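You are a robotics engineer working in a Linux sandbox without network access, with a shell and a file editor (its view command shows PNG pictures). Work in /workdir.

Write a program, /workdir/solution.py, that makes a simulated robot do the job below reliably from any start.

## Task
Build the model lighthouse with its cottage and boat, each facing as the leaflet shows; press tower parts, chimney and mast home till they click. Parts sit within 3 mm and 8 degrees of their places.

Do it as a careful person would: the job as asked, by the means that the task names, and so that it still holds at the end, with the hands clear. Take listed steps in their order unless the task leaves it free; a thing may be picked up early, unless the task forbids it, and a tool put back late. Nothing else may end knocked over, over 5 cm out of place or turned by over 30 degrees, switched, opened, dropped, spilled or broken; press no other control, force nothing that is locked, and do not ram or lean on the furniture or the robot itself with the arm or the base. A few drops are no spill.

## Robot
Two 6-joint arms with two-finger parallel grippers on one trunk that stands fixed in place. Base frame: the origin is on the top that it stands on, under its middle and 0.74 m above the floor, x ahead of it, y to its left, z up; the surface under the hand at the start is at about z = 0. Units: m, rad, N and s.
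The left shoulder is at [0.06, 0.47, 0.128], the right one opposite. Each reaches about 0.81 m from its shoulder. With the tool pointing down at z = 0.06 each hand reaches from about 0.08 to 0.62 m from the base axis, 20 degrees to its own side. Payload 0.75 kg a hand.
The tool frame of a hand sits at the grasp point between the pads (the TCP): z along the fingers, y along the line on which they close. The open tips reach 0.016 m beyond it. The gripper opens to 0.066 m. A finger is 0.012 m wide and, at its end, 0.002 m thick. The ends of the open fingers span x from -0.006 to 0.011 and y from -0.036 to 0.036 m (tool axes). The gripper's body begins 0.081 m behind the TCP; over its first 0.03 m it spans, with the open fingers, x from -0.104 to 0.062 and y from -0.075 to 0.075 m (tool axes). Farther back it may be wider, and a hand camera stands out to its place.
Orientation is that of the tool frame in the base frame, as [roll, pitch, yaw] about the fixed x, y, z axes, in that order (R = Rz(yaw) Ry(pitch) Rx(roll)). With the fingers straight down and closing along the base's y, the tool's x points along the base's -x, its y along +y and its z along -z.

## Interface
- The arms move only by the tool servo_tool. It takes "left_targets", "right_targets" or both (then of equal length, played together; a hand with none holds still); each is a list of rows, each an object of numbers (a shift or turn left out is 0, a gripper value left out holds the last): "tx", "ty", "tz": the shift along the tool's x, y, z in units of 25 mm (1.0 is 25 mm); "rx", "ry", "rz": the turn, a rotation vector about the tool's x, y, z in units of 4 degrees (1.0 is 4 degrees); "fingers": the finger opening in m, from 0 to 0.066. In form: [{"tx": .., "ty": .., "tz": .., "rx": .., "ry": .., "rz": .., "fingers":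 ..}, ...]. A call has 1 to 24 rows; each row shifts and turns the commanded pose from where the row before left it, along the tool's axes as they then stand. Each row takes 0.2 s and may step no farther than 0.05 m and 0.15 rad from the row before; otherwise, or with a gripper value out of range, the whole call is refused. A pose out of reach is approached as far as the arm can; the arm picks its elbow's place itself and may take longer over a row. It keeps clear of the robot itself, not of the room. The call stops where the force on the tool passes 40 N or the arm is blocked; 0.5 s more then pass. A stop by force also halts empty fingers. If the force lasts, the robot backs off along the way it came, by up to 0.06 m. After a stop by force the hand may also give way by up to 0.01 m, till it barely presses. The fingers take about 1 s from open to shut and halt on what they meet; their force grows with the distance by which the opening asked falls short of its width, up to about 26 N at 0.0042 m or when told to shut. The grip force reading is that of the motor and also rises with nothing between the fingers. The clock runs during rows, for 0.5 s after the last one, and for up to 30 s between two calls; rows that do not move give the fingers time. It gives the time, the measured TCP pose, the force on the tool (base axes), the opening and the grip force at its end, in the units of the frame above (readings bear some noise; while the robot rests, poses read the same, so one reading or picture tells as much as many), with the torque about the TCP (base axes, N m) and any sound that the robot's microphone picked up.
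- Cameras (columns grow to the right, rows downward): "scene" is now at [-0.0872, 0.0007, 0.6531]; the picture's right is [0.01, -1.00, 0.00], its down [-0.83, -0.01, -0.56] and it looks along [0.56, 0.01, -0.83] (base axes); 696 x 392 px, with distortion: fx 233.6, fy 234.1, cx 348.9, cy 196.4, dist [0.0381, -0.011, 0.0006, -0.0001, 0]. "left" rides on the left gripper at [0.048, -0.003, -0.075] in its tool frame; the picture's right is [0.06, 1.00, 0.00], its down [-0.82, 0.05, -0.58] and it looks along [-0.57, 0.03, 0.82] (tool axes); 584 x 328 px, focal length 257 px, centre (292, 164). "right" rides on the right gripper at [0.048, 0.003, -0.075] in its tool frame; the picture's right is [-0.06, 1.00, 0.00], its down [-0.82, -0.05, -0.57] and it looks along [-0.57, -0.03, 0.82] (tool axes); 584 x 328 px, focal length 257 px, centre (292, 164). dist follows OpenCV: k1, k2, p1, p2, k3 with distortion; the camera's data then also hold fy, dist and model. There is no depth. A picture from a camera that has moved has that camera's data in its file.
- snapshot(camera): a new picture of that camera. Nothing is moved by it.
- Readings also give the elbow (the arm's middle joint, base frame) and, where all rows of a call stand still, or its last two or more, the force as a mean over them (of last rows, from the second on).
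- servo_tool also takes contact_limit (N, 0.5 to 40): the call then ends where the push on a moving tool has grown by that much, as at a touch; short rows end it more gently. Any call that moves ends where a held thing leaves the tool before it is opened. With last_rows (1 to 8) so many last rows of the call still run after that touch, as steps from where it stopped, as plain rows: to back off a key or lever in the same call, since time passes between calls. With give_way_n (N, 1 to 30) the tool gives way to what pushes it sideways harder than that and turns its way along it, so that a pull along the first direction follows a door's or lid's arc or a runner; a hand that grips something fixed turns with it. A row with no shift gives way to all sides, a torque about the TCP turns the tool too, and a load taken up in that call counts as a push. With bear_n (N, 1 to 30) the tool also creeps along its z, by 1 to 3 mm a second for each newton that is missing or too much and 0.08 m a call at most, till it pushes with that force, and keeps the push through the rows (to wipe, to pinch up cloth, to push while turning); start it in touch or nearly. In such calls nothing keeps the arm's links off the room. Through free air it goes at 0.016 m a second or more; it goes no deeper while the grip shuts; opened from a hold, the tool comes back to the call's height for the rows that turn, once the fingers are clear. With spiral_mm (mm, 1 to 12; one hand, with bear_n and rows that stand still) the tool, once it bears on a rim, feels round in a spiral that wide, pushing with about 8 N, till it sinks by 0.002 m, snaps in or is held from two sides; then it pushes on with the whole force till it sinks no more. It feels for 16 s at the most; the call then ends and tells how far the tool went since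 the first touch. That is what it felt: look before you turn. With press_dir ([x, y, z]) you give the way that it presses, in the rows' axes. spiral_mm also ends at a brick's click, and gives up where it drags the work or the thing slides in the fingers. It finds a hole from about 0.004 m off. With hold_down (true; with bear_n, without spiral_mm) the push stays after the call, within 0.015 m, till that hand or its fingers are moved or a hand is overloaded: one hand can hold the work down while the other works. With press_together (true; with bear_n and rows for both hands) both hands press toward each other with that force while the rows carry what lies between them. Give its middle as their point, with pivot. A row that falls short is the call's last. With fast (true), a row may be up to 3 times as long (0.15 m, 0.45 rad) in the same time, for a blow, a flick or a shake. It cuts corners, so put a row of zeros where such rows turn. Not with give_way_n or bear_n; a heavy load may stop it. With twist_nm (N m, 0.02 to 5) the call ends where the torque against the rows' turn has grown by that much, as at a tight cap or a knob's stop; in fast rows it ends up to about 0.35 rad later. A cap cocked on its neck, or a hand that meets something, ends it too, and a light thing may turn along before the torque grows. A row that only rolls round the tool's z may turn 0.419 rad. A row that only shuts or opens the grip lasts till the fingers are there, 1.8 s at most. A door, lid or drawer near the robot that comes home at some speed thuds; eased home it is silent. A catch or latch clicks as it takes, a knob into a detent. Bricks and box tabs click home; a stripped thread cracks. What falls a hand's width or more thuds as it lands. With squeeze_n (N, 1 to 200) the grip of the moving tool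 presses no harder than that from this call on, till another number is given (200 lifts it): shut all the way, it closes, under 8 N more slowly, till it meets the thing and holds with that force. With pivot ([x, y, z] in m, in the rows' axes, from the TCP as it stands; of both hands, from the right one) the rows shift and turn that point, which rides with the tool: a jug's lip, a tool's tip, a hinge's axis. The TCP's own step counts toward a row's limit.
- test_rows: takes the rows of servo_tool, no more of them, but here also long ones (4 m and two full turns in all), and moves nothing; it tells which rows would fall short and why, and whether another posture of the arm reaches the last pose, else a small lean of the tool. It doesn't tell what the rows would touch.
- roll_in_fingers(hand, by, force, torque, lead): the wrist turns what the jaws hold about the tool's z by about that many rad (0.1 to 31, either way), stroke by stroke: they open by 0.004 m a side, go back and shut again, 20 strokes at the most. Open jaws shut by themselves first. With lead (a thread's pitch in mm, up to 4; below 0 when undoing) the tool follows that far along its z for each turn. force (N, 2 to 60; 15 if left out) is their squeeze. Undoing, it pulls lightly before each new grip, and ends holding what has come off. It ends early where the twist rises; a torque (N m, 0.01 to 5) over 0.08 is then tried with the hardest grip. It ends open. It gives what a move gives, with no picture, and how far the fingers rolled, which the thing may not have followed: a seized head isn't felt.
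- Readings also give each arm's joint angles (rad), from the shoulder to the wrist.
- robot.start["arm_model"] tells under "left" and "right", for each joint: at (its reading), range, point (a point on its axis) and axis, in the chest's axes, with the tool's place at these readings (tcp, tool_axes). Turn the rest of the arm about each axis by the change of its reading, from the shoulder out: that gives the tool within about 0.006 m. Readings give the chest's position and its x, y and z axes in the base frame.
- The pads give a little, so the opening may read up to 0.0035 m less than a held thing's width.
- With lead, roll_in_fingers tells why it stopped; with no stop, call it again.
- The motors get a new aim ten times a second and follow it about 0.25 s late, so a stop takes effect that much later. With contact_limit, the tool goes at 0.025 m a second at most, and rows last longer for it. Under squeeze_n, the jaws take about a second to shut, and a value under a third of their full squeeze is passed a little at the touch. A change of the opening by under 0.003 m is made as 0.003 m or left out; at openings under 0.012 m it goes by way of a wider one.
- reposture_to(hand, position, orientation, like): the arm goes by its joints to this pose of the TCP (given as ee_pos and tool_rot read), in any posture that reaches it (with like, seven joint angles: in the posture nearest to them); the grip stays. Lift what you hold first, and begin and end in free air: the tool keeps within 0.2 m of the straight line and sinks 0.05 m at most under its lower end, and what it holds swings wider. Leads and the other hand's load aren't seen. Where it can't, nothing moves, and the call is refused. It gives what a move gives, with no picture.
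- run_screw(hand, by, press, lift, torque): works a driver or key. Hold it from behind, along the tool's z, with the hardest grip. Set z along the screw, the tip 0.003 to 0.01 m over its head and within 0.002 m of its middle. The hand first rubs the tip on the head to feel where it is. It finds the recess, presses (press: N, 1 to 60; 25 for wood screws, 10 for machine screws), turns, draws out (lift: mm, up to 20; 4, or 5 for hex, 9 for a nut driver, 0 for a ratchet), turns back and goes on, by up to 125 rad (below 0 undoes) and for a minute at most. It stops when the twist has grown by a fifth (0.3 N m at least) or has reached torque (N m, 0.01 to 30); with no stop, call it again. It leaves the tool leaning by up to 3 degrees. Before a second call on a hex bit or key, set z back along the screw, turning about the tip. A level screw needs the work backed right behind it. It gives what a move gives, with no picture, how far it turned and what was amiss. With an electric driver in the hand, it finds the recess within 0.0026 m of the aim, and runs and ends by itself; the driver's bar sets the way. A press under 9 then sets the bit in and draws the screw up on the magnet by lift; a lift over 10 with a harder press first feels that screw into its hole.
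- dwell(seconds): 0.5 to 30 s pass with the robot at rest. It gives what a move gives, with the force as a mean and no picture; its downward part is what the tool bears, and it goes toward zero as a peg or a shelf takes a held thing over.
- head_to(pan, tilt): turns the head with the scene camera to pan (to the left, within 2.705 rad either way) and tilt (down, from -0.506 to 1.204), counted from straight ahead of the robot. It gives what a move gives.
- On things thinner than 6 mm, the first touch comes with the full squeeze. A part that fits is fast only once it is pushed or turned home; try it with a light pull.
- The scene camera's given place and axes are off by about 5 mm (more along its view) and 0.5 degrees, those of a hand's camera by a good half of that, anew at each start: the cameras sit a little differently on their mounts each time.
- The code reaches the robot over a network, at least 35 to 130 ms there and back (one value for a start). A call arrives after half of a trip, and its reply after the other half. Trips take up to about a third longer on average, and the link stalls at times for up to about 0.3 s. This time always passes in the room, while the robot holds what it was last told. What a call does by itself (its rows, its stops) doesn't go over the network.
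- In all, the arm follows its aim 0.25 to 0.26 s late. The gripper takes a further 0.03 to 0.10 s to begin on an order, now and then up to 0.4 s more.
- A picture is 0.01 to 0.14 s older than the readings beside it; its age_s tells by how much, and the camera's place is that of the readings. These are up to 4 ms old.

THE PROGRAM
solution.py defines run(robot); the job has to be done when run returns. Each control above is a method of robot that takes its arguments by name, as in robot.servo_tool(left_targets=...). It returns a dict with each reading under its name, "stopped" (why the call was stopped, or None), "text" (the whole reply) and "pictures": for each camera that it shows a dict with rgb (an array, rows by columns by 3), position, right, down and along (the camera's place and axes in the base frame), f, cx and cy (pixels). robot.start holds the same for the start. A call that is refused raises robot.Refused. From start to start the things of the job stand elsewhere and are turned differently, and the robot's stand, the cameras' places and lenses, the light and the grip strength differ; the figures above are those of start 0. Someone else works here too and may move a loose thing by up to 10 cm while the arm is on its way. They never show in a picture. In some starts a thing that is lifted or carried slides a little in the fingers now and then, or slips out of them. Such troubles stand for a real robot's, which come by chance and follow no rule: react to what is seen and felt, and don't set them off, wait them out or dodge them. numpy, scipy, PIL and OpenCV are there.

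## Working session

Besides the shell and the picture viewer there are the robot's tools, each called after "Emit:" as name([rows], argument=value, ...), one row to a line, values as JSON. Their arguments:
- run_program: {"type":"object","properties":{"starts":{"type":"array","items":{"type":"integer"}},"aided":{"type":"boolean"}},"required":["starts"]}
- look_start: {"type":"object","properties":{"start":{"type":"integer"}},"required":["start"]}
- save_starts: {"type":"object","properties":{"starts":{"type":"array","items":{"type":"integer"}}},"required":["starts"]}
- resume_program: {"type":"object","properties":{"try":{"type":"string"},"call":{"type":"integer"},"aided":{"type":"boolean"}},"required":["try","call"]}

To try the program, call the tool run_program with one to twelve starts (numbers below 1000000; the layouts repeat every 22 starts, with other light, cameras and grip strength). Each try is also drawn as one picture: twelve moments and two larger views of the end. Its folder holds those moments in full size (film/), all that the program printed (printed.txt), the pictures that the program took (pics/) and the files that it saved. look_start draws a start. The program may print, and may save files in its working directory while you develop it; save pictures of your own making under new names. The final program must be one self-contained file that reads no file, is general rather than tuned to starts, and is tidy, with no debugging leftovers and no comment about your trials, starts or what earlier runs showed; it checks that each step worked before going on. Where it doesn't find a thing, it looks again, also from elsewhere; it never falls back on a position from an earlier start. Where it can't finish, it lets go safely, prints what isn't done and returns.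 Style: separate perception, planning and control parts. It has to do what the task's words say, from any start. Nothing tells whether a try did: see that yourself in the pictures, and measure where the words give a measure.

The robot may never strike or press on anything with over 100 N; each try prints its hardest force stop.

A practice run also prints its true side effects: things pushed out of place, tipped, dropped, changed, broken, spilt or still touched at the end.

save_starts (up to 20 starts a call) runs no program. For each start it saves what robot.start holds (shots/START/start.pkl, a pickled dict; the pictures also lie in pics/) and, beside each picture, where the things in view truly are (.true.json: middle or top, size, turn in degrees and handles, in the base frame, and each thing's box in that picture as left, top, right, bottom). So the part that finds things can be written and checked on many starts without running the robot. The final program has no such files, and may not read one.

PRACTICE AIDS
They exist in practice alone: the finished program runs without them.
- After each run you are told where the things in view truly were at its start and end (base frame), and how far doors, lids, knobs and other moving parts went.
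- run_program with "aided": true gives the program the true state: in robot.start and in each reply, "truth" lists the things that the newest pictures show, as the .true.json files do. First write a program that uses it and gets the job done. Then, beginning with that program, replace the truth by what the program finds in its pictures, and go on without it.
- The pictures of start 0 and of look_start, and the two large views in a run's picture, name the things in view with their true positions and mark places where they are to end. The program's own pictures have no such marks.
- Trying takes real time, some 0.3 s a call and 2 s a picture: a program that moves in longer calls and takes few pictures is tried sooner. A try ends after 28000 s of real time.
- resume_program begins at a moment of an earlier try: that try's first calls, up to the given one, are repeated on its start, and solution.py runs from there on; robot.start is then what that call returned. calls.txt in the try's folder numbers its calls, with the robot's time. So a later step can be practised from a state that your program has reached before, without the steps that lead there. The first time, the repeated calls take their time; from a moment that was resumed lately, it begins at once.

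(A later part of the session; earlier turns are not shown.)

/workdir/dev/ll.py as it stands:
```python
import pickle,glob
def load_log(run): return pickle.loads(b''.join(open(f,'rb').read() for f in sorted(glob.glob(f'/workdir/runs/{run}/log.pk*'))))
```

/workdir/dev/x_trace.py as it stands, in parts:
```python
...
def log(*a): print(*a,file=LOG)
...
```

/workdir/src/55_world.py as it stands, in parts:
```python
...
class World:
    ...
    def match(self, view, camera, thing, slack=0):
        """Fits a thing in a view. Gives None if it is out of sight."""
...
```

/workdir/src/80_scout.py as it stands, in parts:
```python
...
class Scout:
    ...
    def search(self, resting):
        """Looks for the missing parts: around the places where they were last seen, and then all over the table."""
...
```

```bash
cd /workdir; python3 dev/sm.py 039_start59 | head -20; grep -n "== .* gallery" runs/039_start59/log.txt; awk '/fit gallery/{f=1} f' runs/039_start59/log.txt | cut -c1-150 | head -90
```

```text
# 039_start59
  2 survey_table  
  41 examine foot   0.68 m625 0.73 m587 m354 m1087 True err[-1.3 -1.0 0.1] yaw 3 tilt 0/0
  55 foot R20 > 20 x3 p18 
  138 inspect foot   True [-0.1 -0.9 1.2 | 0.2 -0.6 -0.0]
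  144 press again foot  
  144 foot R25 top x1 p21  snap
  180 wrr R20 > 19 x1 p6  holde@196:.37 snap
  230 wwr R30 > 29 x1 p12  holde@241:.17! snap
  287 nrr R25 > 24 x1 p0 
  333 inspect nrr   True [-0.3 -0.6 1.3 | 0.0 -0.9 0.0]
  340 press again nrr  
  340 nrr R35 top x1 p21  snap
  375 nwr R30 > 29 x1 p0 
  420 inspect nwr   True [-0.5 -0.4 1.3 | 0.2 -0.6 -0.1]
  427 press again nwr  
  427 nwr R40 top x1 p18  snap
  462 gallery R35 > 34 x4 p0  pop snap [T572 the gallery doesn't go onto its peg]
  572 back off   [T579 there is no place to put the gallery down]
  579 back off   [T581 there is no place to put the gallery down]
461:== 462 pick gallery right exact w54 lean 35 at [ 0.479 -0.415  0.028] q [ 0.38  0.38  1.89 -0.72  0.96  1.9 ]
486:== 488 fit gallery right exact w54 lean 34 at [ 0.551 -0.127  0.227] q [ 0.61  0.47  1.02 -0.01  1.07  0.09]
== 488 fit gallery right exact w54 lean 34 at [ 0.551 -0.127  0.227] q [ 0.61  0.47  1.02 -0.01  1.07  0.09]
    490 travel e[-2.9 1.1 -1.8] lag 0 -8 -12 5 -3 -7 F -12 -9 -9 op 53.1 
  look 491 r galle 0.60 nwr 0.63  err[-0.6 0.4 0.4] tilt 1/1
    492 creep e[-3.0 1.7 3.2] lag -1 -3 -8 -3 -5 -1 F -2 -2 2 op 53.1  rel[-17.8 -6.5 51.9] tilt 0.3
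    493 creep e[-1.4 1.8 -0.7] lag -1 -7 -8 -8 -6 6 F -7 -5 -2 op 53.1  rel[-11.3 -3.8 39.8] tilt 0.2
    494 creep e[0.2 0.1 -1.2] lag -2 -9 -6 1 -7 -1 F -8 -5 -2 op 53.1  rel[-4.8 -2.7 31.0] tilt 0.3
    495 creep e[-1.0 -0.3 1.2] lag -3 -3 -12 0 -6 -1 F -7 -5 -1 op 53.1  rel[-1.0 -0.3 25.2] tilt 0.1
  look 496 r galle 0.61 nwr 0.69  err[-0.6 0.7 0.6] tilt 1/0
    497 creep e[0.4 0.6 1.7] lag -2 -8 -2 -1 -8 -1 F -7 -4 -1 op 53.1  rel[0.4 0.6 23.0] tilt 0.2
    498 creep e[1.1 1.2 3.2] lag -3 -30 15 -1 -18 -2 F 10 7 4 op 53.1  rel[1.1 1.2 21.9] tilt 0.2
    499 creep e[1.4 -0.3 -5.0] lag 0 -35 5 -4 -11 3 F 15 10 5 op 53.1  rel[1.3 -0.4 11.0] tilt 0.4
  look 500 r galle 0.61 nwr 0.87  err[-0.2 0.5 1.2] tilt 1/1
    501 lower0 e[0.3 1.1 -0.4] lag 0 0 -2 -4 0 2 F -8 -5 2 op 53.1  rel[2.0 0.5 9.8] tilt 0.0
    502 lower3 e[0.7 0.6 -1.0] lag 0 0 0 -3 1 2 F 4 3 10 op 53.1  rel[2.7 1.1 8.8] tilt 0.0
    503 lower0 e[-0.7 0.1 -4.2] lag 0 -3 -9 -5 4 4 F -8 -4 0 op 53.1  rel[1.9 1.2 4.6] tilt 0.4
  look 504 r galle 0.58  err[-1.7 -1.1 1.5] tilt 11/12
    505 lift e[-0.6 0.0 0.4] lag -1 -40 0 -3 -7 2 F 3 3 -3 op 53.1  rel[-2.4 -1.3 6.1] tilt 11.9
    506 lift e[-0.0 -0.1 -0.0] lag -1 -36 0 -4 -7 3 F 11 9 1 op 53.1  rel[-2.4 -1.4 6.1] tilt 11.9
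    507 lift e[-0.1 -0.5 2.6] lag -1 -38 0 -3 -6 0 F 15 11 3 op 53.1  rel[-2.5 -1.8 8.7] tilt 11.6
    508 lift e[-0.3 -0.3 1.9] lag 0 -38 -2 -3 -4 1 F 15 10 4 op 53.1  rel[-2.7 -2.1 10.6] tilt 11.4
    509 lift e[-1.2 -0.7 3.1] lag -1 -42 -3 -2 -8 0 F 6 4 -3 op 53.1  rel[-3.9 -2.8 13.7] tilt 11.3
    510 cmd e[0.1 0.3 -2.6] lag 0 -20 -11 -1 5 0 F -2 -2 -3 op 53.1  rel[-3.8 -2.5 11.1] tilt 11.4
    511 creep e[0.7 -0.7 -4.7] lag 0 -32 -5 2 -5 -6 F 14 8 3 op 53.1  rel[0.4 -0.9 15.3] tilt 0.8
    512 creep e[-0.0 -1.5 -6.6] lag 1 -33 -15 2 -3 -3 F 2 2 -7 op 53.1  rel[-0.2 -1.7 17.5] tilt 0.8
  look 513 r galle 0.57 nwr 0.75  err[-1.5 -0.4 0.4] tilt 1/0
    514 creep e[-2.5 2.3 1.7] lag -7 -28 -13 14 -3 -16 F -2 0 -6 op 53.1  rel[-2.4 2.2 23.0] tilt 0.3
    515 creep e[0.3 0.9 5.5] lag -2 -5 -4 0 -4 -2 F -2 -0 3 op 53.1  rel[0.3 1.0 24.1] tilt 0.6
    516 creep e[1.6 0.2 3.2] lag 0 -10 6 0 -11 0 F -2 -2 0 op 53.1  rel[1.6 0.2 19.2] tilt 0.2
  look 517 r galle 0.63 nwr 0.74  err[-2.2 -0.8 0.2] tilt 1/0
    518 lower0 e[-0.3 -0.1 -7.9] lag 0 -10 1 3 -3 -2 F -2 -3 1 op 53.1  rel[1.3 -0.0 11.4] tilt 0.4
    519 lower0 e[-0.2 -0.2 -0.5] lag 0 -2 0 2 0 -2 F -6 -4 3 op 53.1  rel[1.1 -0.3 10.9] tilt 0.5
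    520 lower3 e[-0.1 -0.0 -0.0] lag 1 2 1 1 1 -1 F -7 -4 4 op 53.1  rel[0.9 -0.3 10.8] tilt 0.5
    521 lower6 e[0.1 0.0 -0.1] lag 1 7 5 2 4 -3 F -1 -1 7 op 53.1  rel[1.0 -0.3 10.7] tilt 0.5
    522 lower9 e[0.1 0.3 -0.5] lag 0 11 10 3 7 -9 F 1 1 10 op 53.1  rel[1.1 0.1 10.3] tilt 0.6
  look 523 r galle 0.69  err[-3.3 -1.5 0.2] tilt 4/5
    524 lift e[-2.6 -0.8 -0.9] lag 2 -35 2 1 -9 0 F 13 7 1 op 52.8  rel[-1.9 -1.9 9.4] tilt 5.0
    525 lift e[-0.1 0.2 0.0] lag 1 -36 1 2 -7 0 F 14 9 3 op 52.8  rel[-2.0 -1.7 9.4] tilt 4.9
    526 lift e[-1.1 -0.0 2.4] lag 0 -38 2 2 -11 -2 F 13 8 1 op 52.8  rel[-3.1 -1.7 11.8] tilt 4.8
    527 lift e[-1.1 -0.3 3.5] lag 1 -32 -5 0 -3 3 F 14 10 4 op 52.8  rel[-4.1 -1.9 15.3] tilt 4.3
    528 cmd e[-0.2 -0.1 -0.5] lag 0 -18 -8 0 2 0 F 9 7 3 op 52.8  rel[-4.3 -2.0 14.8] tilt 4.3
    529 creep e[2.1 -0.0 -4.6] lag 1 -37 2 0 -8 0 F 14 9 3 op 52.8  rel[1.9 -0.1 15.5] tilt 0.7
    530 creep e[0.3 -0.5 -6.8] lag 1 -39 -5 0 -6 -1 F 5 3 -3 op 52.8  rel[0.1 -0.6 17.3] tilt 0.8
  look 531 r galle 0.66 nwr 0.75  err[-2.9 -1.5 0.6] tilt 2/2
    532 creep e[-0.6 0.9 2.0] lag 0 -33 -3 -2 -3 0 F 5 3 -2 op 52.8  rel[-0.5 0.9 23.4] tilt 0.3
    533 creep e[-0.8 -0.1 0.7] lag 0 -5 -8 6 -1 -8 F -3 -3 -1 op 52.8  rel[-0.7 -0.1 19.4] tilt 0.2
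    534 creep e[-0.9 -0.1 2.0] lag -1 -4 -1 5 -12 -8 F -2 -1 3 op 52.8  rel[-0.9 -0.1 18.0] tilt 0.1
  look 535 r galle 0.66 nwr 0.71  err[-3.5 -1.4 1.1] tilt 1/1
    536 lower0 e[-0.5 2.1 -2.0] lag 0 -5 -2 -6 -4 7 F -3 -1 1 op 52.8  rel[-1.2 1.6 16.2] tilt 0.6
    537 lower0 e[0.8 -0.7 -1.1] lag -2 -4 0 2 -1 -1 F 1 0 3 op 52.8  rel[-0.4 0.8 15.1] tilt 0.6
    538 lower0 e[-0.7 -0.6 -2.7] lag -2 -3 -3 1 0 0 F -2 0 2 op 52.8  rel[-1.1 0.2 12.5] tilt 1.1
    539 lower0 e[-0.3 -0.1 -1.5] lag -2 -2 -5 -1 0 4 F 1 2 4 op 52.8  rel[-1.5 -0.0 11.0] tilt 1.4
    540 lower0 e[-0.2 -0.2 -0.8] lag -2 -1 -8 -2 0 4 F -6 -3 1 op 52.8  rel[-1.7 -0.2 10.2] tilt 1.4
    541 lower0 e[0.0 0.0 0.0] lag -2 -1 -8 -2 0 4 F -5 -3 1 op 52.8  rel[-1.7 -0.2 10.2] tilt 1.4
    542 lower3 e[0.4 0.4 0.0] lag -2 1 -6 -1 0 4 F -0 0 5 op 52.8  rel[-1.3 0.2 10.2] tilt 1.4
    543 lower6 e[0.2 -0.2 -5.9] lag -3 -1 -1 4 -4 -3 F -6 -5 2 op 52.8  rel[-1.2 -0.1 4.4] tilt 2.1
  look 544 r galle 0.69  err[-2.3 -1.0 0.6] tilt 11/12
    545 lift e[-0.5 -0.3 0.8] lag -2 -35 -3 1 -9 -3 F 6 4 -2 op 52.8  rel[-2.9 -1.2 5.7] tilt 11.2
    546 lift e[0.0 -0.1 0.0] lag -3 -38 -1 3 -13 -5 F 0 2 -6 op 52.8  rel[-2.9 -1.4 5.7] tilt 11.3
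    547 lift e[-0.6 0.4 5.0] lag -4 -35 -1 4 -9 -9 F 11 9 1 op 52.8  rel[-3.4 -0.9 10.7] tilt 10.6
    548 lift e[-0.2 -0.6 5.7] lag -4 -35 0 6 -9 -8 F 13 9 2 op 52.8  rel[-3.5 -1.4 16.3] tilt 10.1
    549 cmd e[-0.2 0.1 -1.3] lag 0 -19 -10 -1 4 1 F 9 6 3 op 52.8  rel[-3.7 -1.3 15.0] tilt 10.1
    550 creep e[1.7 0.2 -3.9] lag 3 -34 1 -23 -7 19 F 12 9 2 op 52.8  rel[1.4 0.2 16.2] tilt 0.8
    551 creep e[0.7 -1.4 -3.2] lag 4 -33 -5 -12 -3 7 F 6 5 -3 op 52.8  rel[0.6 -1.4 20.8] tilt 0.3
  look 552 r galle 0.69 nwr 0.81  err[-2.7 -0.5 0.8] tilt 0/1
    553 creep e[-1.3 1.6 1.3] lag -2 -31 0 3 -10 0 F 12 9 0 op 52.8  rel[-1.3 1.5 22.6] tilt 0.6
    554 creep e[-0.4 1.0 1.3] lag -2 -29 -5 5 1 -4 F 11 10 1 op 52.8  rel[-0.3 1.1 19.9] tilt 0.5
    555 creep e[-0.9 0.0 2.3] lag -2 -5 -1 0 -8 -2 F -5 -2 -1 op 52.8  rel[-0.9 0.1 18.3] tilt 0.1
  look 556 r galle 0.68 nwr 0.82  err[-2.3 -1.0 0.1] tilt 0/0
    557 lower0 e[-0.2 0.5 -1.6] lag -3 -3 -1 2 -1 -5 F -1 -1 2 op 52.8  rel[-0.6 0.4 16.6] tilt 0.2
    558 lower0 e[1.0 -0.7 -2.7] lag -2 -6 -1 3 3 -2 F 1 1 3 op 52.8  rel[0.3 -0.5 13.9] tilt 0.4
    559 lower0 e[-0.4 -0.2 -3.9] lag -1 -6 0 -8 0 9 F -2 -2 1 op 52.8  rel[-0.2 -0.8 10.0] tilt 1.2
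    560 lower0 e[0.1 -0.2 -0.1] lag -3 -2 0 4 -1 -7 F -7 -4 3 op 52.8  rel[-0.1 -0.9 10.0] tilt 1.2
    561 lower3 e[0.3 0.5 -0.3] lag -3 1 0 2 0 -7 F -7 -5 5 op 52.8  rel[0.2 -0.4 9.6] tilt 1.1
    562 lower6 e[0.5 0.3 -2.3] lag -2 4 1 1 10 -4 F -0 1 9 op 52.8  rel[0.7 -0.0 7.3] tilt 1.1
    563 lower3 e[-0.6 0.7 -3.5] lag -4 -2 0 -1 0 2 F -2 -1 6 op 52.8  rel[-0.0 0.5 3.9] tilt 1.7
  look 564 r galle 0.45  err[-3.3 -1.0 0.3] tilt 16/17
    565 lift e[-0.9 -0.6 0.3] lag -4 -34 -1 0 -4 -5 F 13 10 1 op 52.8  rel[-4.1 -2.1 5.2] tilt 17.0
    566 lift e[-0.3 0.0 1.0] lag -4 -34 -2 -1 -3 -1 F 13 10 -3 op 52.8  rel[-4.4 -2.1 6.2] tilt 16.8
    567 lift e[-0.3 -0.2 2.9] lag -5 -38 -2 3 -4 -4 F 12 9 -2 op 52.8  rel[-4.6 -2.2 9.0] tilt 16.5
    568 lift e[-0.3 -0.1 0.1] lag -3 -41 -2 -6 -4 7 F 10 8 -5 op 52.8  rel[-4.9 -2.4 9.1] tilt 16.6
  !! 569  pop
    569 lift e[-0.7 -3.2 9.3] lag 1 -31 -3 -19 -7 19 F 8 6 -2 op 52.8  rel[-5.6 -5.5 18.3] tilt 16.0
  !! 570  snap
    570 cmd e[0.0 0.1 0.4] lag 0 -19 -4 0 -1 0 F 3 2 0 op 52.8  rel[-5.6 -5.4 18.7] tilt 16.0
    571 creep e[2.9 -0.1 -2.3] lag 2 -33 2 0 0 1 F 11 7 -3 op 52.8  rel[2.7 -0.0 18.0] tilt 0.1
    572 creep e[0.5 -1.4 -3.0] lag 3 -31 -3 -16 -2 17 F 7 5 -5 op 52.8  rel[0.4 -1.5 21.1] tilt 0.4
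TROUBLE 572 the gallery doesn't go onto its peg
== 572 back off
    573 cmd e[-0.0 0.3 0.2] lag 0 -19 -5 6 4 -7 F 4 2 -3 op 52.8  rel[0.4 -1.2 21.3] tilt 0.4
    574 grip e[-0.0 0.3 0.3] lag 0 -19 -5 2 1 -4 F 3 2 -3 op 52.8  rel[0.4 -1.2 21.4] tilt 0.3
```

```bash
cd /workdir/dev; export OMP_NUM_THREADS=1 OPENBLAS_NUM_THREADS=1; cat t53.py; python3 t53.py 039_start59 500 504 517 523 535 556; cat ../src/64_holds.py
```

```text
exec(open('/workdir/dev/lib.py').read())
# t53 run n n n : overlay pictures side by side
run=sys.argv[1]; F=sorted(glob.glob(f'/workdir/runs/{run}/v*.jpg'))
def get(n):
    global run,F
    if ':' in n: run,n=n.split(':'); F=sorted(glob.glob(f'/workdir/runs/{run}/v*.jpg'))
    im=cv2.imread(min(F,key=lambda f:abs(int(f[-8:-4])-int(n)))); return im if os.environ.get('FULL') else im[90:,208:668]
sheet([get(n) for n in sys.argv[2:]],2 if os.environ.get('FULL') else 3)
# ======================================================================================
# Planning: grasps and regrasps
# ======================================================================================

STIFFNESS = np.array([50, 370, 330, 40, 145, 40])   # of the joints, in N m / rad
PAD = np.array([2.5, 0, 16]) * MM                   # the middle of the fingers' ends in the tool frame
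TIP_CORNERS = PAD + np.array([(-6, 0, 0), (6, 0, 0)]) * MM
CARRYING_LEAN, PRESSING_LEAN = 62 * DEG, 92 * DEG   # so far the fingers may lean from straight down
BLIND_LEAN = -25 * DEG                              # at this lean the camera looks along a held piece and misses its tilt
ASKEW = 32 * DEG                                    # so far the fingers may tilt with a piece that stands crooked
REGRASP, GRAZE = 4, 20                              # the costs of one more move, and of nearly touching something


@dataclass(eq=False)
class Hold:
    """A way to grip a piece."""
    tool: np.ndarray        # in the piece's frame
    contact: np.ndarray     # likewise, midway between the pads
    width: float
    exact: bool             # the piece stays as it is when the fingers close
    cost: float


def level_from_above(upward, lean=CARRYING_LEAN, roll=8 * DEG):
    """Whether a tool points down enough and closes about level; upward is the vertical in the tool's frame."""
    return (upward[..., 2] < -np.cos(lean)) & (np.abs(upward[..., 1]) < np.sin(roll))


def standing(pose):
    return abs(pose[2, 2]) > np.cos(ASKEW)


def hold_at(contact, rotation, bite, resting):
    """The tool's pose with a contact so far behind the fingertips, raised to keep them off the ground in all resting poses."""
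    tool = frame(contact - rotation @ (PAD - UP * bite), rotation)
    for rest in resting:
        if level_from_above(rest[2, :3] @ rotation):
            tool = shifted(tool, rest[2, :3] * max(2.2 * MM - apply(rest @ tool, TIP_CORNERS)[:, 2].min(), 0))
    return tool


def edge_hold(azimuth, width, low, lean):
    """A hold on an upright edge or peg that runs through the pads from near their lower corners."""
    rotation = leaning(azimuth, lean)
    tool = frame(low - rotation @ (PAD + (TIP_CORNERS[1] - PAD) * np.sin(lean)), rotation)
    return Hold(shifted(tool, UP * (low[2] - apply(tool, TIP_CORNERS)[:, 2].min())), low + 5 * MM * UP, width, True, 4)


@lru_cache
def exact_holds(kind):
    resting = [pose for rest in rests(kind) for pose in (spun(kind, rest) if abs(rest[2, 2]) < 0.97 else [rest])]
    holds = [Hold(hold_at(np.array(contact) * MM, rotation, bite * MM, resting), np.array(contact) * MM, width * MM, True, 0)
             for azimuth, width, contact, bite in kind.grips for rotation in leaning(azimuth * DEG, np.arange(-180, 180, 5) * DEG)]
    return holds + [edge_hold(azimuth * DEG, width * MM, np.array(low) * MM, lean * DEG)
                    for azimuth, width, low in kind.edge_grips for lean in np.arange(-60, 61, 2.5)]


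@lru_cache
def top_holds(kind):
    """Ways to press a piece with the lower corners of the fingertips on its top, in line with its axis."""
    width, contact = kind.top[0] * MM, UP * kind.top[1] * MM
    return [Hold(frame(contact - rotation @ TIP_CORNERS[int(lean > 0)], rotation), contact, width, True, 0)
            for azimuth, *_ in kind.grips for lean in np.r_[-60:-9:5, 10:61:5] for rotation in [leaning(azimuth * DEG, lean * DEG)]]


def pinches(kind, pose):
    """Rough holds from all round, in the middle and at the near end, good enough to shift a piece on the ground."""
    pose, middle = spun(kind, pose)[0], np.array(kind.grips[0][2]) * MM
    rest, hull = shifted(pose, -UP * apply(pose, kind.mesh.hull)[:, 2].min()), kind.mesh.hull - middle
    holds = []
    for azimuth in np.arange(0, 360, 360 if kind.round and abs(pose[2, 2]) > 0.97 else 10) * DEG:
        ahead, across = turn(2, azimuth).T[:2] @ pose[:3, :3]
        width, near = 2 * np.abs(hull @ across).max(), (hull @ ahead).min() + 0.015
        for shift in ([0, near] if near < -0.005 else [0]) if width < WIDE_OPEN - 0.006 else []:
            contact = middle + shift * ahead
            holds += [Hold(hold_at(contact, rotation, 3 * MM, [rest]), contact, width, False, 1.5 - 60 * shift)
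                      for rotation in pose[:3, :3].T @ leaning(azimuth, np.array([0, 20, 35, 42, 47, 50, 53, 56]) * DEG)]
    return holds


def opening_for(width, fitting=False):
    return min(width + (np.clip(0.4 * width, 0.005, 0.009) if fitting else 0.016), WIDE_OPEN)


def approach(kind, tool, fitting):
    """The shifts from a tool's pose at a piece to the station just over it, and to the one clear of it."""
    back = -tool[..., :3, 2]
    sideways = back[..., 2:] < np.cos(CARRYING_LEAN + 0.5 * DEG)
    over = np.where(sideways, 0.03 * back, UP * ((kind.rise + 14) if fitting else 20) * MM)
    return over, over + np.where(sideways | fitting, 0.04 * back, 0.025 * back + 0.03 * UP)


def yielding(side, joints, force):
    """How far the joints give under a force that the fingertips exert."""
    matrix = jacobian(side, joints)
    torque = np.cross(forward(side, joints)[..., :3, :3] @ (PAD / 2), force)
    return ((matrix[..., :3, :] * force[:, None]).sum(-2) + (matrix[..., 3:, :] * torque[..., None]).sum(-2)) / STIFFNESS


def spun(kind, pose):
    """The poses of a piece that differ from this one only by its symmetry, as far as they suit a level grip."""
    if not kind.round:
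        return pose @ frame(rotation=turn(2, np.arange(kind.fold) * 2 * np.pi / kind.fold))
    angles = np.arange(0, 360, 10) * DEG if standing(pose) else np.arctan2(pose[2, 1], pose[2, 0]) + np.array([0, np.pi])
    poses = pose @ frame(rotation=turn(2, angles))
    if kind.reversible and pose[2, 2] < np.cos(ASKEW):
        return np.r_[poses, poses @ frame(2 * kind.mesh.middle, turn(1, np.pi))]
    return poses


@dataclass
class Move:
    """One arm takes a piece from where it is and puts it elsewhere."""
    thing: Thing
    side: str
    hold: Hold
    source: np.ndarray      # the poses of the piece; a round one is turned about its axis to suit the hold
    target: np.ndarray
    final: bool             # the target is its seat


class Station:
    """A place where a piece is picked up or put down, fitted or only pressed, with the cost for each arm and hold."""

    def __init__(self, world, thing, holds, pose, fitting=False, pressing=False):
        self.world, self.thing, self.holds, self.checked = world, thing, holds, False
        self.fitting, self.pressing = fitting, pressing
        self.poses = spun(thing.kind, pose)
        held, exact = np.array([hold.tool for hold in holds]), np.array([hold.exact for hold in holds])
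        as_it_lies = (self.poses[:, 2, :3] @ spun(thing.kind, thing.placed())[0, 2, :3] > 0.99) & (not fitting)
        level = level_from_above(self.poses[:, 2, :3] @ held[:, :3, :3], PRESSING_LEAN if pressing else CARRYING_LEAN,
                                 ASKEW if standing(pose) else 8 * DEG)
        self.hold, self.spin = np.nonzero(level & (exact[:, None] | as_it_lies))
        self.tools = self.poses[self.spin] @ held[self.hold]
        self.shifts = [0 * UP, *approach(thing.kind, self.tools, fitting)]
        self.joints = {side: np.array([world.tools[side].joints_for(shifted(self.tools, shift)) for shift in self.shifts])
                       for side in SIDES}
        self.costs = {side: self.posture_costs(side) + np.array([hold.cost for hold in holds])[self.hold] for side in SIDES}

    def posture_costs(self, side):
        joints = self.joints[side]
        lean = np.arctan2(-self.tools[:, 2, 0], -self.tools[:, 2, 2])
        cost = strain(joints).max(0) + np.where(np.ptp(joints, axis=0).max(1) < 0.9, 0, np.inf)
        if self.pressing:
            cost += (lean / (50 * DEG)) ** 2 + 2 * (lean > CARRYING_LEAN)
        else:
            cost += ((lean - 22 * DEG) / ((30 if self.fitting else 50) * DEG)) ** 2
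            cost += 5 * self.fitting * np.exp(-((lean - BLIND_LEAN) / (15 * DEG)) ** 2)
        if (self.fitting or self.pressing) and self.thing.kind.clicks:
            cost += (norm(yielding(side, joints[0], -20 * UP)) / 0.045) ** 2
        return np.where(np.isfinite(cost), cost, np.inf)

    def check(self):
        """Adds the cost of coming close to other things. The balls are a little too large; brushing a thing is the last resort."""
        room, widths = Room(self.world, without=[self.thing]), np.array([hold.width for hold in self.holds])[self.hold].round(3)
        for side in SIDES:
            for width in np.unique(widths[np.isfinite(self.costs[side])]):
                some = np.flatnonzero(np.isfinite(self.costs[side]) & (widths == width))
                joints = self.joints[side][:, some]
                hand = np.vstack([hand_balls(opening_for(width, self.fitting)), hand_balls(width)[len(HAND_BALLS):]])
                balls = arm_balls(self.world.tools[side], np.r_[joints, [joints[1:].mean(0)]], hand)
                gaps, radii = room.gaps(balls).min(0), balls[0, ..., 3]
                wanted = 3 * MM + 0.35 * radii
                lifted = carried(shifted(self.poses[self.spin[some]], self.shifts[2][some]), piece_balls(self.thing.kind))
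                load = FAR if self.pressing else room.gaps(lifted).min(1)
                cost = shortfall(gaps, wanted, wanted).sum(1) + GRAZE * (gaps.min(1) < 0) + shortfall(load, 0.015, 0.015)
                least = (gaps + 0.12 * radii).min(1)
                self.costs[side][some] += np.where((least > -2 * MM) & (load > 0), cost + 2 * GRAZE * (least < 0), np.inf)
        self.checked = True

    def table(self):
        """The least cost for each arm and hold."""
        table = np.full((2, len(self.holds)), np.inf)
        for row, side in zip(table, SIDES):
            np.minimum.at(row, self.hold, self.costs[side])
        return table.ravel()

    def pose_for(self, side, hold):
        return self.poses[self.spin[np.where(self.hold == hold, self.costs[side], np.inf).argmin()]]


def free_spots(world, thing, shared=False, count=12):
    """Level places, spread over the reach of either arm or of both, where a piece can be put with room around it."""
    places, radius = ground_grid(0.005 if shared else 0.01), thing.kind.mesh.radius
    reaches = np.sort([norm((places - SHOULDER[side])[:, :2]) for side in SIDES], 0)
    places = places[world.ground.firm(places, radius + 0.04) & (reaches[0] > 0.33) & (places[:, 0] > 0.22)
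                    & (np.abs(places[:, 1]) < 0.5) & (reaches[1] < 0.73 if shared else reaches[0] < 0.66)]
    places[:, 2] = world.floor(places)
    room = Room(world, without=[thing])
    ring = np.c_[turn(2, np.arange(12) * 30 * DEG)[:, 0] * (radius + (0.003 if shared else 0.008)), np.full(12, MM)]
    even = room.gaps(carried(frame(places + 0.008 * UP), np.r_[ring, ring * (0.5, 0.5, 1, 1)])).min(1) > 0.006
    even &= np.ptp(world.floor((places[:, None] + ring[:, :3]).reshape(-1, 3)).reshape(len(places), -1), axis=1) == 0
    places = places[even & (shared | (places[:, 2] < SEA_TOP * MM / 2))]
    space = room.gaps(carried(frame(places + 0.03 * UP), ring * (1.5, 1.5, 1, 0))).mean(1)
    spots, apart = [], np.full(len(places), 0.15)
    while len(spots) < count and len(places) and apart.max() > 0.015:
        spots.append(places[(apart * space ** 2).argmax()])
        apart = np.minimum(apart, norm(places - spots[-1]))
    return spots


def spare_stations(world, thing, holds, resting, suitable=lambda spot: True):
    spots = free_spots(world, thing) + free_spots(world, thing, True, 16)
    return [Station(world, thing, holds, shifted(pose, spot)) for spot in filter(suitable, spots)
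            for rest in resting for pose in orientations(thing.kind, rest, 30)]


def first_move(source, ways, goals, penalties=0):
    """The cost and the first move of the cheapest chain from the source, maybe by way of other stations, to one of the goals."""
    stations = [source, *ways, *goals]
    tables = np.array([station.table() for station in stations]) + penalties
    while True:
        to_go = np.where(np.arange(len(stations)) > len(ways), 0, np.inf)
        for _ in range(4):
            to_go = np.minimum(to_go, REGRASP + (tables + (tables + to_go[:, None]).min(0)).min(1))
        if np.isinf(to_go[0]):
            return np.inf, None
        holds, chain, onward = [], [0], (tables + to_go[:, None]).min(0)
        while to_go[chain[-1]]:
            holds.append((tables[chain[-1]] + onward).argmin())
            chain.append((tables[:, holds[-1]] + to_go).argmin())
        unchecked = [index for index in chain if not stations[index].checked]
        if not unchecked:
            side, hold = divmod(holds[0], len(source.holds))
            side, target = SIDES[side], stations[chain[1]]
            return to_go[0], Move(source.thing, side, source.holds[hold], source.pose_for(side, hold),
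                                  target.pose_for(side, hold), target.fitting)
        for index in unchecked:
            stations[index].check()
            tables[index] = stations[index].table() + penalties


def shunned(holds, failed):
    """Extra costs for the holds that are like those of moves that have failed."""
    axes = np.array([hold.tool[:3, 2] for hold in holds])
    costs = np.zeros((len(SIDES), len(holds)))
    for move in failed:
        costs[SIDES.index(move.side)] += 1.5 * (axes @ move.hold.tool[:3, 2] > 0.99)
    return costs.ravel()


def stable_rests(kind):
    """The resting poses in which a piece can be left; the beacon stands upright only in its holder."""
    return rests(kind)[1:2] if kind.stand == "holder" else [
        rest for rest in rests(kind) if (np.abs(np.abs(rest[2, :3]).max() - 1) < 0.01 and not (kind.lathed and rest[2, 2] < -0.9))]


def move_to_seat(world, thing, failed):
    """The cost of bringing a piece to its seat, and the next move: straight there, or to another place if no one hold does well.

    A piece whose facing matters but isn't clear is first stood up in the open, so that it can be seen.
    """
    kind, pose, holds = thing.kind, thing.placed(), exact_holds(thing.kind)

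    def goals():
        if kind.facings > 1 and not (thing.faced and thing.upright()) and not world.on_peg(thing):
            return spare_stations(world, thing, holds, rests(kind)[:1], lambda spot: norm(spot - thing.middle()) > 0.06)
        return [Station(world, thing, holds, world.seat(kind), True)]

    cost, move = first_move(Station(world, thing, holds, pose), [], goals(), shunned(holds, failed))
    if cost < 2 * REGRASP + 3 or world.on_peg(thing):
        return cost, move
    holds, resting = holds + pinches(kind, pose), stable_rests(kind)
    ways = spare_stations(world, thing, holds, resting[:1] if thing.upright() else resting)
    return first_move(Station(world, thing, holds, pose), ways, goals(), shunned(holds, failed))


def move_aside(world, thing, places, distance):
    """A move that takes a piece so far away from some places, or None."""
    holds = exact_holds(thing.kind)
    goals = spare_stations(world, thing, holds, [nearest_rest(thing.kind, thing.placed())], lambda spot: norm(spot - places).min() > distance)
    return first_move(Station(world, thing, holds, thing.placed()), [], goals)[1]


def plan_move(world, thing, failed=()):
    """The next move for a piece, or one that takes a loose piece out of its way."""
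    (cost, move), ends = move_to_seat(world, thing, failed), np.array([thing.middle(), world.seat(thing.kind)[:3, 3]])
    for other in dict.fromkeys(world.near(ends[0], 0.18) + world.near(ends[1], 0.1)):
        if cost > GRAZE + 2 * REGRASP and other is not thing and other.kind.on and other.parent is None:
            other.lost = True
            helps = move_to_seat(world, thing, failed)[0] + 0.75 * GRAZE < cost
            other.lost = False
            aside = move_aside(world, other, ends, 0.2) if helps else None
            if aside is not None:
                return aside
    if move is None:
        raise Trouble(f"no arm can bring the {thing.name} to its place")
    return move


def plan_press(world, thing, holds, failed=()):
    """The best of these holds on a piece that is on its peg, or None."""
    station = Station(world, thing, holds, thing.placed(), pressing=True)
    station.check()
    costs = station.table() + shunned(holds, failed)
    if costs.min() > 3 * GRAZE:
        return None
    side, hold = divmod(costs.argmin(), len(holds))
    pose = station.pose_for(SIDES[side], hold)
    return Move(thing, SIDES[side], holds[hold], pose, pose, True)


def plan_onward(world, move, seat):
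    """The rest of a move, with the piece just as the fingers now have it: to its seat if wanted and possible, else to the ground."""
    thing, side = move.thing, move.side
    hold = Hold(inverse(thing.pose), move.hold.contact, move.hold.width, True, 0)
    for resting in [None] * seat + [stable_rests(thing.kind)[:1], rests(thing.kind), [thing.placed()]]:
        stations = [Station(world, thing, [hold], world.seat(thing.kind), True)] if resting is None else spare_stations(
            world, thing, [hold], [lying(thing.kind, -rest[2, :3]) for rest in resting])
        for station in stations:
            station.check()
        best = min(stations, key=lambda station: station.costs[side].min(initial=np.inf), default=None)
        if best and np.isfinite(best.costs[side].min(initial=np.inf)):
            return Move(thing, side, hold, move.source, best.pose_for(side, 0), best.fitting)
    raise Trouble(f"there is no place to put the {thing.name} down")
```

View /workdir/pics/a.png

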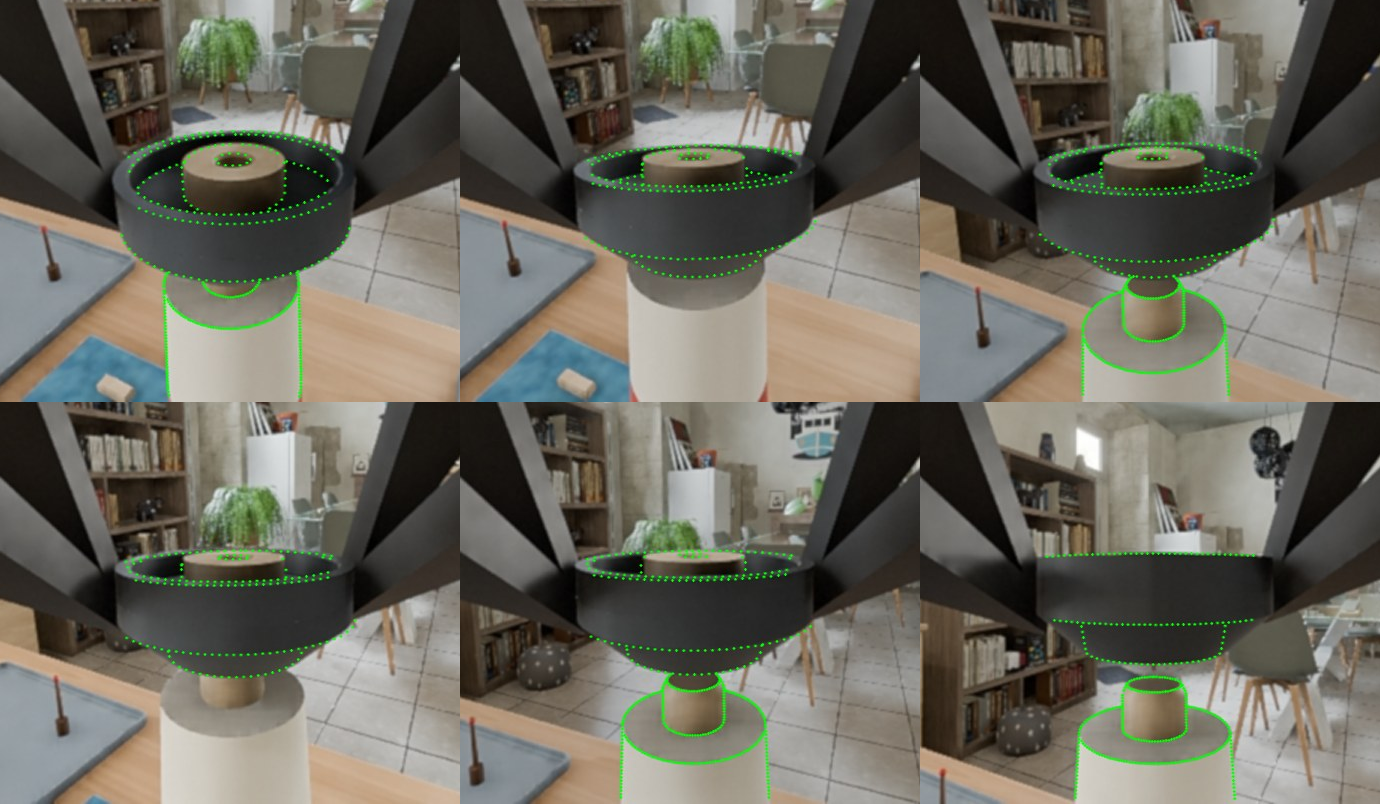

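```bash
cd /workdir/dev; cat t65.py; cat > t73.py <<'E'
import re,glob,sys,numpy as np
# per fit: sequence of tries: landing rel (ahead,side), err (ahead, side) before, outcome
rows=[]
for f in sorted(glob.glob('/workdir/runs/03[6-9]_*/log.txt')+glob.glob('/workdir/runs/04*/log.txt')):
    L=open(f).read().split('\n'); cur=None
    for l in L:
        m=re.match(r'== (\d+) fit (.*) (left|right) exact w\d+ lean (-?\d+) at \[(.*?)\] q \[(.*?)\]',l)
        if l.startswith('=='):
            if cur and len(cur['t'])>1: rows.append(cur)
            cur=dict(run=f.split('/')[3].replace('_start',':'),n=m[1],name=m[2],lean=m[4],t=[],err=None,rel=None,last='') if m else None
        if not cur: continue
        e=re.search(r'look.*err\[(.*?)\].*tilt (\d+)/',l); r=re.search(r'(lower|press|creep|lift)\d* .*rel\[(.*?)\]',l)
        if r:
            if r[1]=='lower' and cur['last']!='lower': cur['z0']=cur['rel'][2] if cur['rel'] is not None else 0
            cur['rel']=np.array(r[2].split(),float); cur['last']=r[1]
        if e:
            E=np.array(e[1].split(),float)
            if cur['last']=='lower' and cur['err'] is not None: cur['t'].append('z%.0f r(%.1f %.1f) e(%.1f %.1f) t%s'%(cur['z0'],*cur['rel'][:2],*cur['err'][:2],e[2])); cur['last']='look'
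            cur['err']=E
for c in rows: print(c['run'],c['n'],c['name'][:9],c['lean'],' | '.join(c['t'][:5]),len(c['t']))
E
python3 t73.py | wc -l; python3 t73.py | grep -v foot | tail -60 | cut -c1-200
```

```text
"""replays logged replies from a checkpoint through the present code till the calls differ. t65 run ck ncalls"""
import sys,os,glob
os.makedirs('/tmp/rp',exist_ok=True); os.chdir('/tmp/rp'); [os.remove(f) for f in glob.glob('*.jpg')]
for _f in sorted(glob.glob('/workdir/src/*.py')): exec(compile(open(_f).read(),_f,'exec'))
from ll import load_log
run_,c,cnt=sys.argv[1],int(sys.argv[2]),int(sys.argv[3]); ST,LL=load_log(run_); LL=[l for l in LL if l[2] is not None]
RESUME=(run_,c); CAP=c+cnt
def FIX(job):
    for t in job.world.things.values(): t.__dict__.setdefault('clarity',1.)
exec(open('/workdir/dev/x_trace.py').read()); KEEP=False
class Fake:
    start=ST; i=c
    class Refused(Exception): pass
    def __getattr__(s,name):
        def call(**k):
            if LL[s.i][0]!=name or (name=='snapshot' and k!=LL[s.i][1]): raise SystemError('diverged at %d'%s.i)
            s.i+=1; return LL[s.i-1][2]
        return call
Job.wind_up=lambda s:0
exec(os.environ.get('X',''))
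import contextlib
with contextlib.redirect_stdout(io.StringIO()): run(Fake())
print(''.join(l[:150].rstrip()+'\n' for l in open('log.txt') if l.split() and (l.split()[0] in('look','==','examined','sits','TROUBLE','recognised') or 'Error' in l.split()[0])))
56
038:1 578 glass 40 z13 r(0.6 0.5) e(-1.0 -0.4) t1 | z10 r(-0.6 -0.2) e(-1.0 -0.4) t2 2
038:1 780 cottage 25 z14 r(-0.7 -2.9) e(-0.3 0.2) t11 | z18 r(-0.8 0.9) e(-0.5 0.6) t1 2
038:2 252 narrow re 20 z12 r(0.3 -0.2) e(-0.9 0.2) t10 | z19 r(-0.5 -1.3) e(-0.5 -0.7) t2 2
038:20 538 beacon 39 z10 r(0.2 0.1) e(-0.3 -1.7) t4 | z8 r(-0.6 -0.2) e(-0.9 -0.6) t5 2
038:20 609 glass 40 z13 r(1.9 0.4) e(0.1 -0.8) t2 | z10 r(-0.9 -0.0) e(-0.0 0.2) t2 2
038:20 714 dome 40 z7 r(2.2 1.8) e(0.8 0.1) t1 | z12 r(-0.2 0.2) e(1.1 0.6) t1 2
038:20 831 cottage 40 z13 r(-0.3 -0.3) e(0.5 -0.8) t13 | z11 r(1.4 -1.4) e(0.8 0.3) t1 | z10 r(-0.7 2.8) e(-0.4 1.0) t0 3
038:20 998 chimney 60 z18 r(0.1 -0.3) e(0.4 -0.1) t179 | z14 r(0.2 -0.3) e(1.8 -1.3) t179 | z17 r(-0.6 0.1) e(1.6 -0.5) t179 | z17 r(-0.9 1.2) e(1.0 -0.7) t179 4
038:3 867 roof 30 z14 r(0.1 0.4) e(0.5 -0.8) t1 | z12 r(0.1 0.6) e(0.2 0.1) t1 2
038:3 942 chimney 45 z17 r(0.7 0.7) e(0.3 -0.4) t179 | z12 r(0.4 0.2) e(1.5 -1.3) t180 2
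038:31 756 cottage 36 z17 r(-1.7 0.5) e(-0.0 0.7) t1 | z5 r(-1.5 0.9) e(-0.3 0.7) t1 2
038:31 1251 wheelhous 35 z18 r(0.6 1.3) e(0.0 -2.7) t1 | z8 r(1.7 1.1) e(1.2 -2.4) t2 | z13 r(2.1 1.2) e(1.2 -2.6) t2 | z12 r(-0.6 -2.9) e(-0.3 -1.9) t2 4
038:31 1413 mast 31 z14 r(1.0 -1.5) e(3.4 1.9) t2 | z15 r(-0.7 -1.4) e(3.6 2.6) t2 | z14 r(0.2 1.7) e(4.1 2.9) t3 | z14 r(1.3 0.7) e(2.9 2.2) t6 4
038:35 607 glass 45 z18 r(1.2 0.6) e(-0.4 -1.0) t3 | z8 r(0.2 -1.5) e(0.1 -0.4) t3 2
038:35 716 dome 45 z8 r(3.0 1.2) e(0.8 -0.9) t1 | z9 r(0.5 0.8) e(1.0 -0.1) t0 2
038:35 1446 wheelhous 25 z12 r(0.1 0.9) e(0.9 1.6) t0 | z12 r(-0.7 0.4) e(0.1 2.6) t1 2
038:39 422 wide red  32 z18 r(1.6 0.5) e(-2.4 -3.3) t17 | z16 r(-1.1 -1.1) e(-1.4 -1.0) t2 2
038:39 916 glass 55 z15 r(1.1 0.4) e(-0.8 -1.9) t2 | z13 r(-0.6 -0.6) e(-1.7 -1.1) t3 2
038:39 1560 chimney 56 z19 r(0.4 -1.6) e(-1.0 1.3) t177 | z12 r(0.4 -0.5) e(-0.6 0.3) t177 | z13 r(-0.2 0.9) e(0.1 1.2) t177 3
038:39 1767 wheelhous 20 z14 r(0.6 -0.2) e(-0.7 1.2) t1 | z11 r(-1.0 0.1) e(-0.0 1.8) t1 | z10 r(-0.7 0.8) e(-0.6 1.2) t1 3
038:4 809 beacon 45 z8 r(1.9 0.2) e(-1.3 -1.2) t4 | z8 r(-0.6 -0.6) e(-1.3 -1.0) t4 2
038:4 1140 cottage 40 z16 r(0.6 -0.6) e(0.5 -0.4) t1 | z12 r(0.3 -0.8) e(0.1 -0.2) t1 2
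038:40 139 wide red  40 z14 r(0.3 0.2) e(0.6 -0.6) t1 | z14 r(-0.5 -1.0) e(0.2 -0.1) t1 2
038:40 259 narrow re 47 z17 r(0.3 0.2) e(-0.6 -0.4) t6 | z19 r(0.0 -0.4) e(-1.2 -1.0) t2 2
038:40 801 glass 55 z14 r(1.0 1.4) e(-0.2 -0.6) t4 | z7 r(-0.3 -0.2) e(0.2 -1.3) t5 2
038:40 1179 chimney 45 z20 r(-1.8 -0.9) e(-0.5 -0.0) t179 | z12 r(0.4 0.0) e(-0.5 0.4) t179 2
038:5 566 glass 34 z13 r(2.1 0.2) e(-0.5 -0.2) t2 | z10 r(1.4 1.3) e(-0.1 0.2) t7 2
038:5 1149 wheelhous 50 z15 r(-0.3 -3.7) e(0.6 -0.2) t1 | z9 r(-1.5 -0.5) e(-0.5 -1.4) t1 2
039:48 521 gallery 40 z15 r(2.5 2.2) e(-0.3 -0.7) t19 | z17 r(1.8 1.5) e(-1.4 -2.5) t14 | z16 r(0.4 0.2) e(-1.2 -0.6) t2 3
039:48 1174 roof 25 z14 r(-0.1 -0.9) e(-0.1 -0.2) t1 | z11 r(-0.3 -0.8) e(-0.0 0.4) t1 2
039:50 615 glass 44 z14 r(0.3 0.8) e(-0.6 -0.8) t1 | z11 r(1.0 0.2) e(-0.1 -0.8) t2 2
039:51 1049 chimney 45 z16 r(1.5 1.1) e(-1.3 0.6) t1 | z12 r(-0.8 -0.6) e(-1.5 0.0) t2 2
039:52 605 beacon 59 z10 r(1.6 0.3) e(3.9 1.3) t1 | z13 r(1.6 2.7) e(5.3 1.3) t1 | z8 r(0.6 -0.7) e(4.7 0.7) t1 | z12 r(1.2 0.7) e(3.1 2.1) t0 | z10 r(0.7 0.2) e(5.1 1.9) t1 12
039:54 544 glass 35 z15 r(-0.9 -0.4) e(0.2 0.6) t2 | z10 r(-0.1 0.3) e(-0.6 -0.6) t1 2
039:54 1000 chimney 46 z16 r(-0.8 0.6) e(-0.7 0.2) t177 | z13 r(2.0 0.2) e(-1.0 0.6) t176 | z14 r(-0.4 0.3) e(0.8 -0.7) t177 3
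039:54 1138 boat 50 z13 r(2.3 -1.3) e(0.6 0.7) t1 | z9 r(-0.8 1.4) e(-0.8 1.1) t1 2
039:55 544 glass 35 z15 r(1.8 2.4) e(-0.0 -0.7) t2 | z10 r(0.2 0.4) e(-0.1 1.0) t4 2
039:55 915 chimney 60 z19 r(0.6 1.6) e(0.0 -0.4) t1 | z12 r(0.0 0.0) e(1.0 0.7) t1 2
039:55 983 boat 44 z14 r(-0.2 1.0) e(0.7 0.9) t1 | z7 r(-0.0 0.9) e(1.3 0.6) t1 2
039:55 1050 wheelhous 50 z12 r(-0.9 -1.9) e(-0.7 -0.8) t3 | z6 r(-0.8 -0.0) e(0.0 -1.9) t3 2
039:56 172 wide red  20 z16 r(-0.4 -0.3) e(-0.5 0.1) t1 | z17 r(-0.6 -0.5) e(-0.2 -0.0) t3 2
039:59 488 gallery 34 z11 r(1.9 1.2) e(-0.2 0.5) t11 | z19 r(1.1 0.1) e(-2.2 -0.8) t4 | z18 r(-1.2 -0.1) e(-3.5 -1.4) t11 | z18 r(-0.0 0.5) e(-2.3 -1.0) t16 4
039:60 1061 boat 40 z17 r(-0.4 -1.8) e(1.0 1.3) t2 | z6 r(-0.2 1.7) e(0.6 1.8) t4 2
039:61 189 wide whit 30 z20 r(0.3 -0.0) e(-0.5 -1.1) t13 | z18 r(0.1 -0.1) e(-2.0 -1.9) t14 | z13 r(-0.6 -1.0) e(-1.2 -1.9) t2 3
039:61 390 narrow wh 35 z12 r(0.7 0.2) e(-0.6 -1.6) t12 | z18 r(-0.9 -1.4) e(-2.3 -1.9) t4 2
039:61 1533 chimney 55 z16 r(1.4 -0.6) e(-0.6 -0.1) t0 | z12 r(-0.4 1.1) e(0.1 -1.7) t1 2
039:63 1067 boat 32 z13 r(0.4 -1.3) e(-0.8 0.3) t1 | z12 r(-0.2 1.8) e(-1.1 1.0) t1 2
039:64 569 glass 40 z14 r(0.8 0.5) e(-1.1 -0.5) t2 | z13 r(0.1 0.1) e(-0.1 -0.1) t3 2
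```

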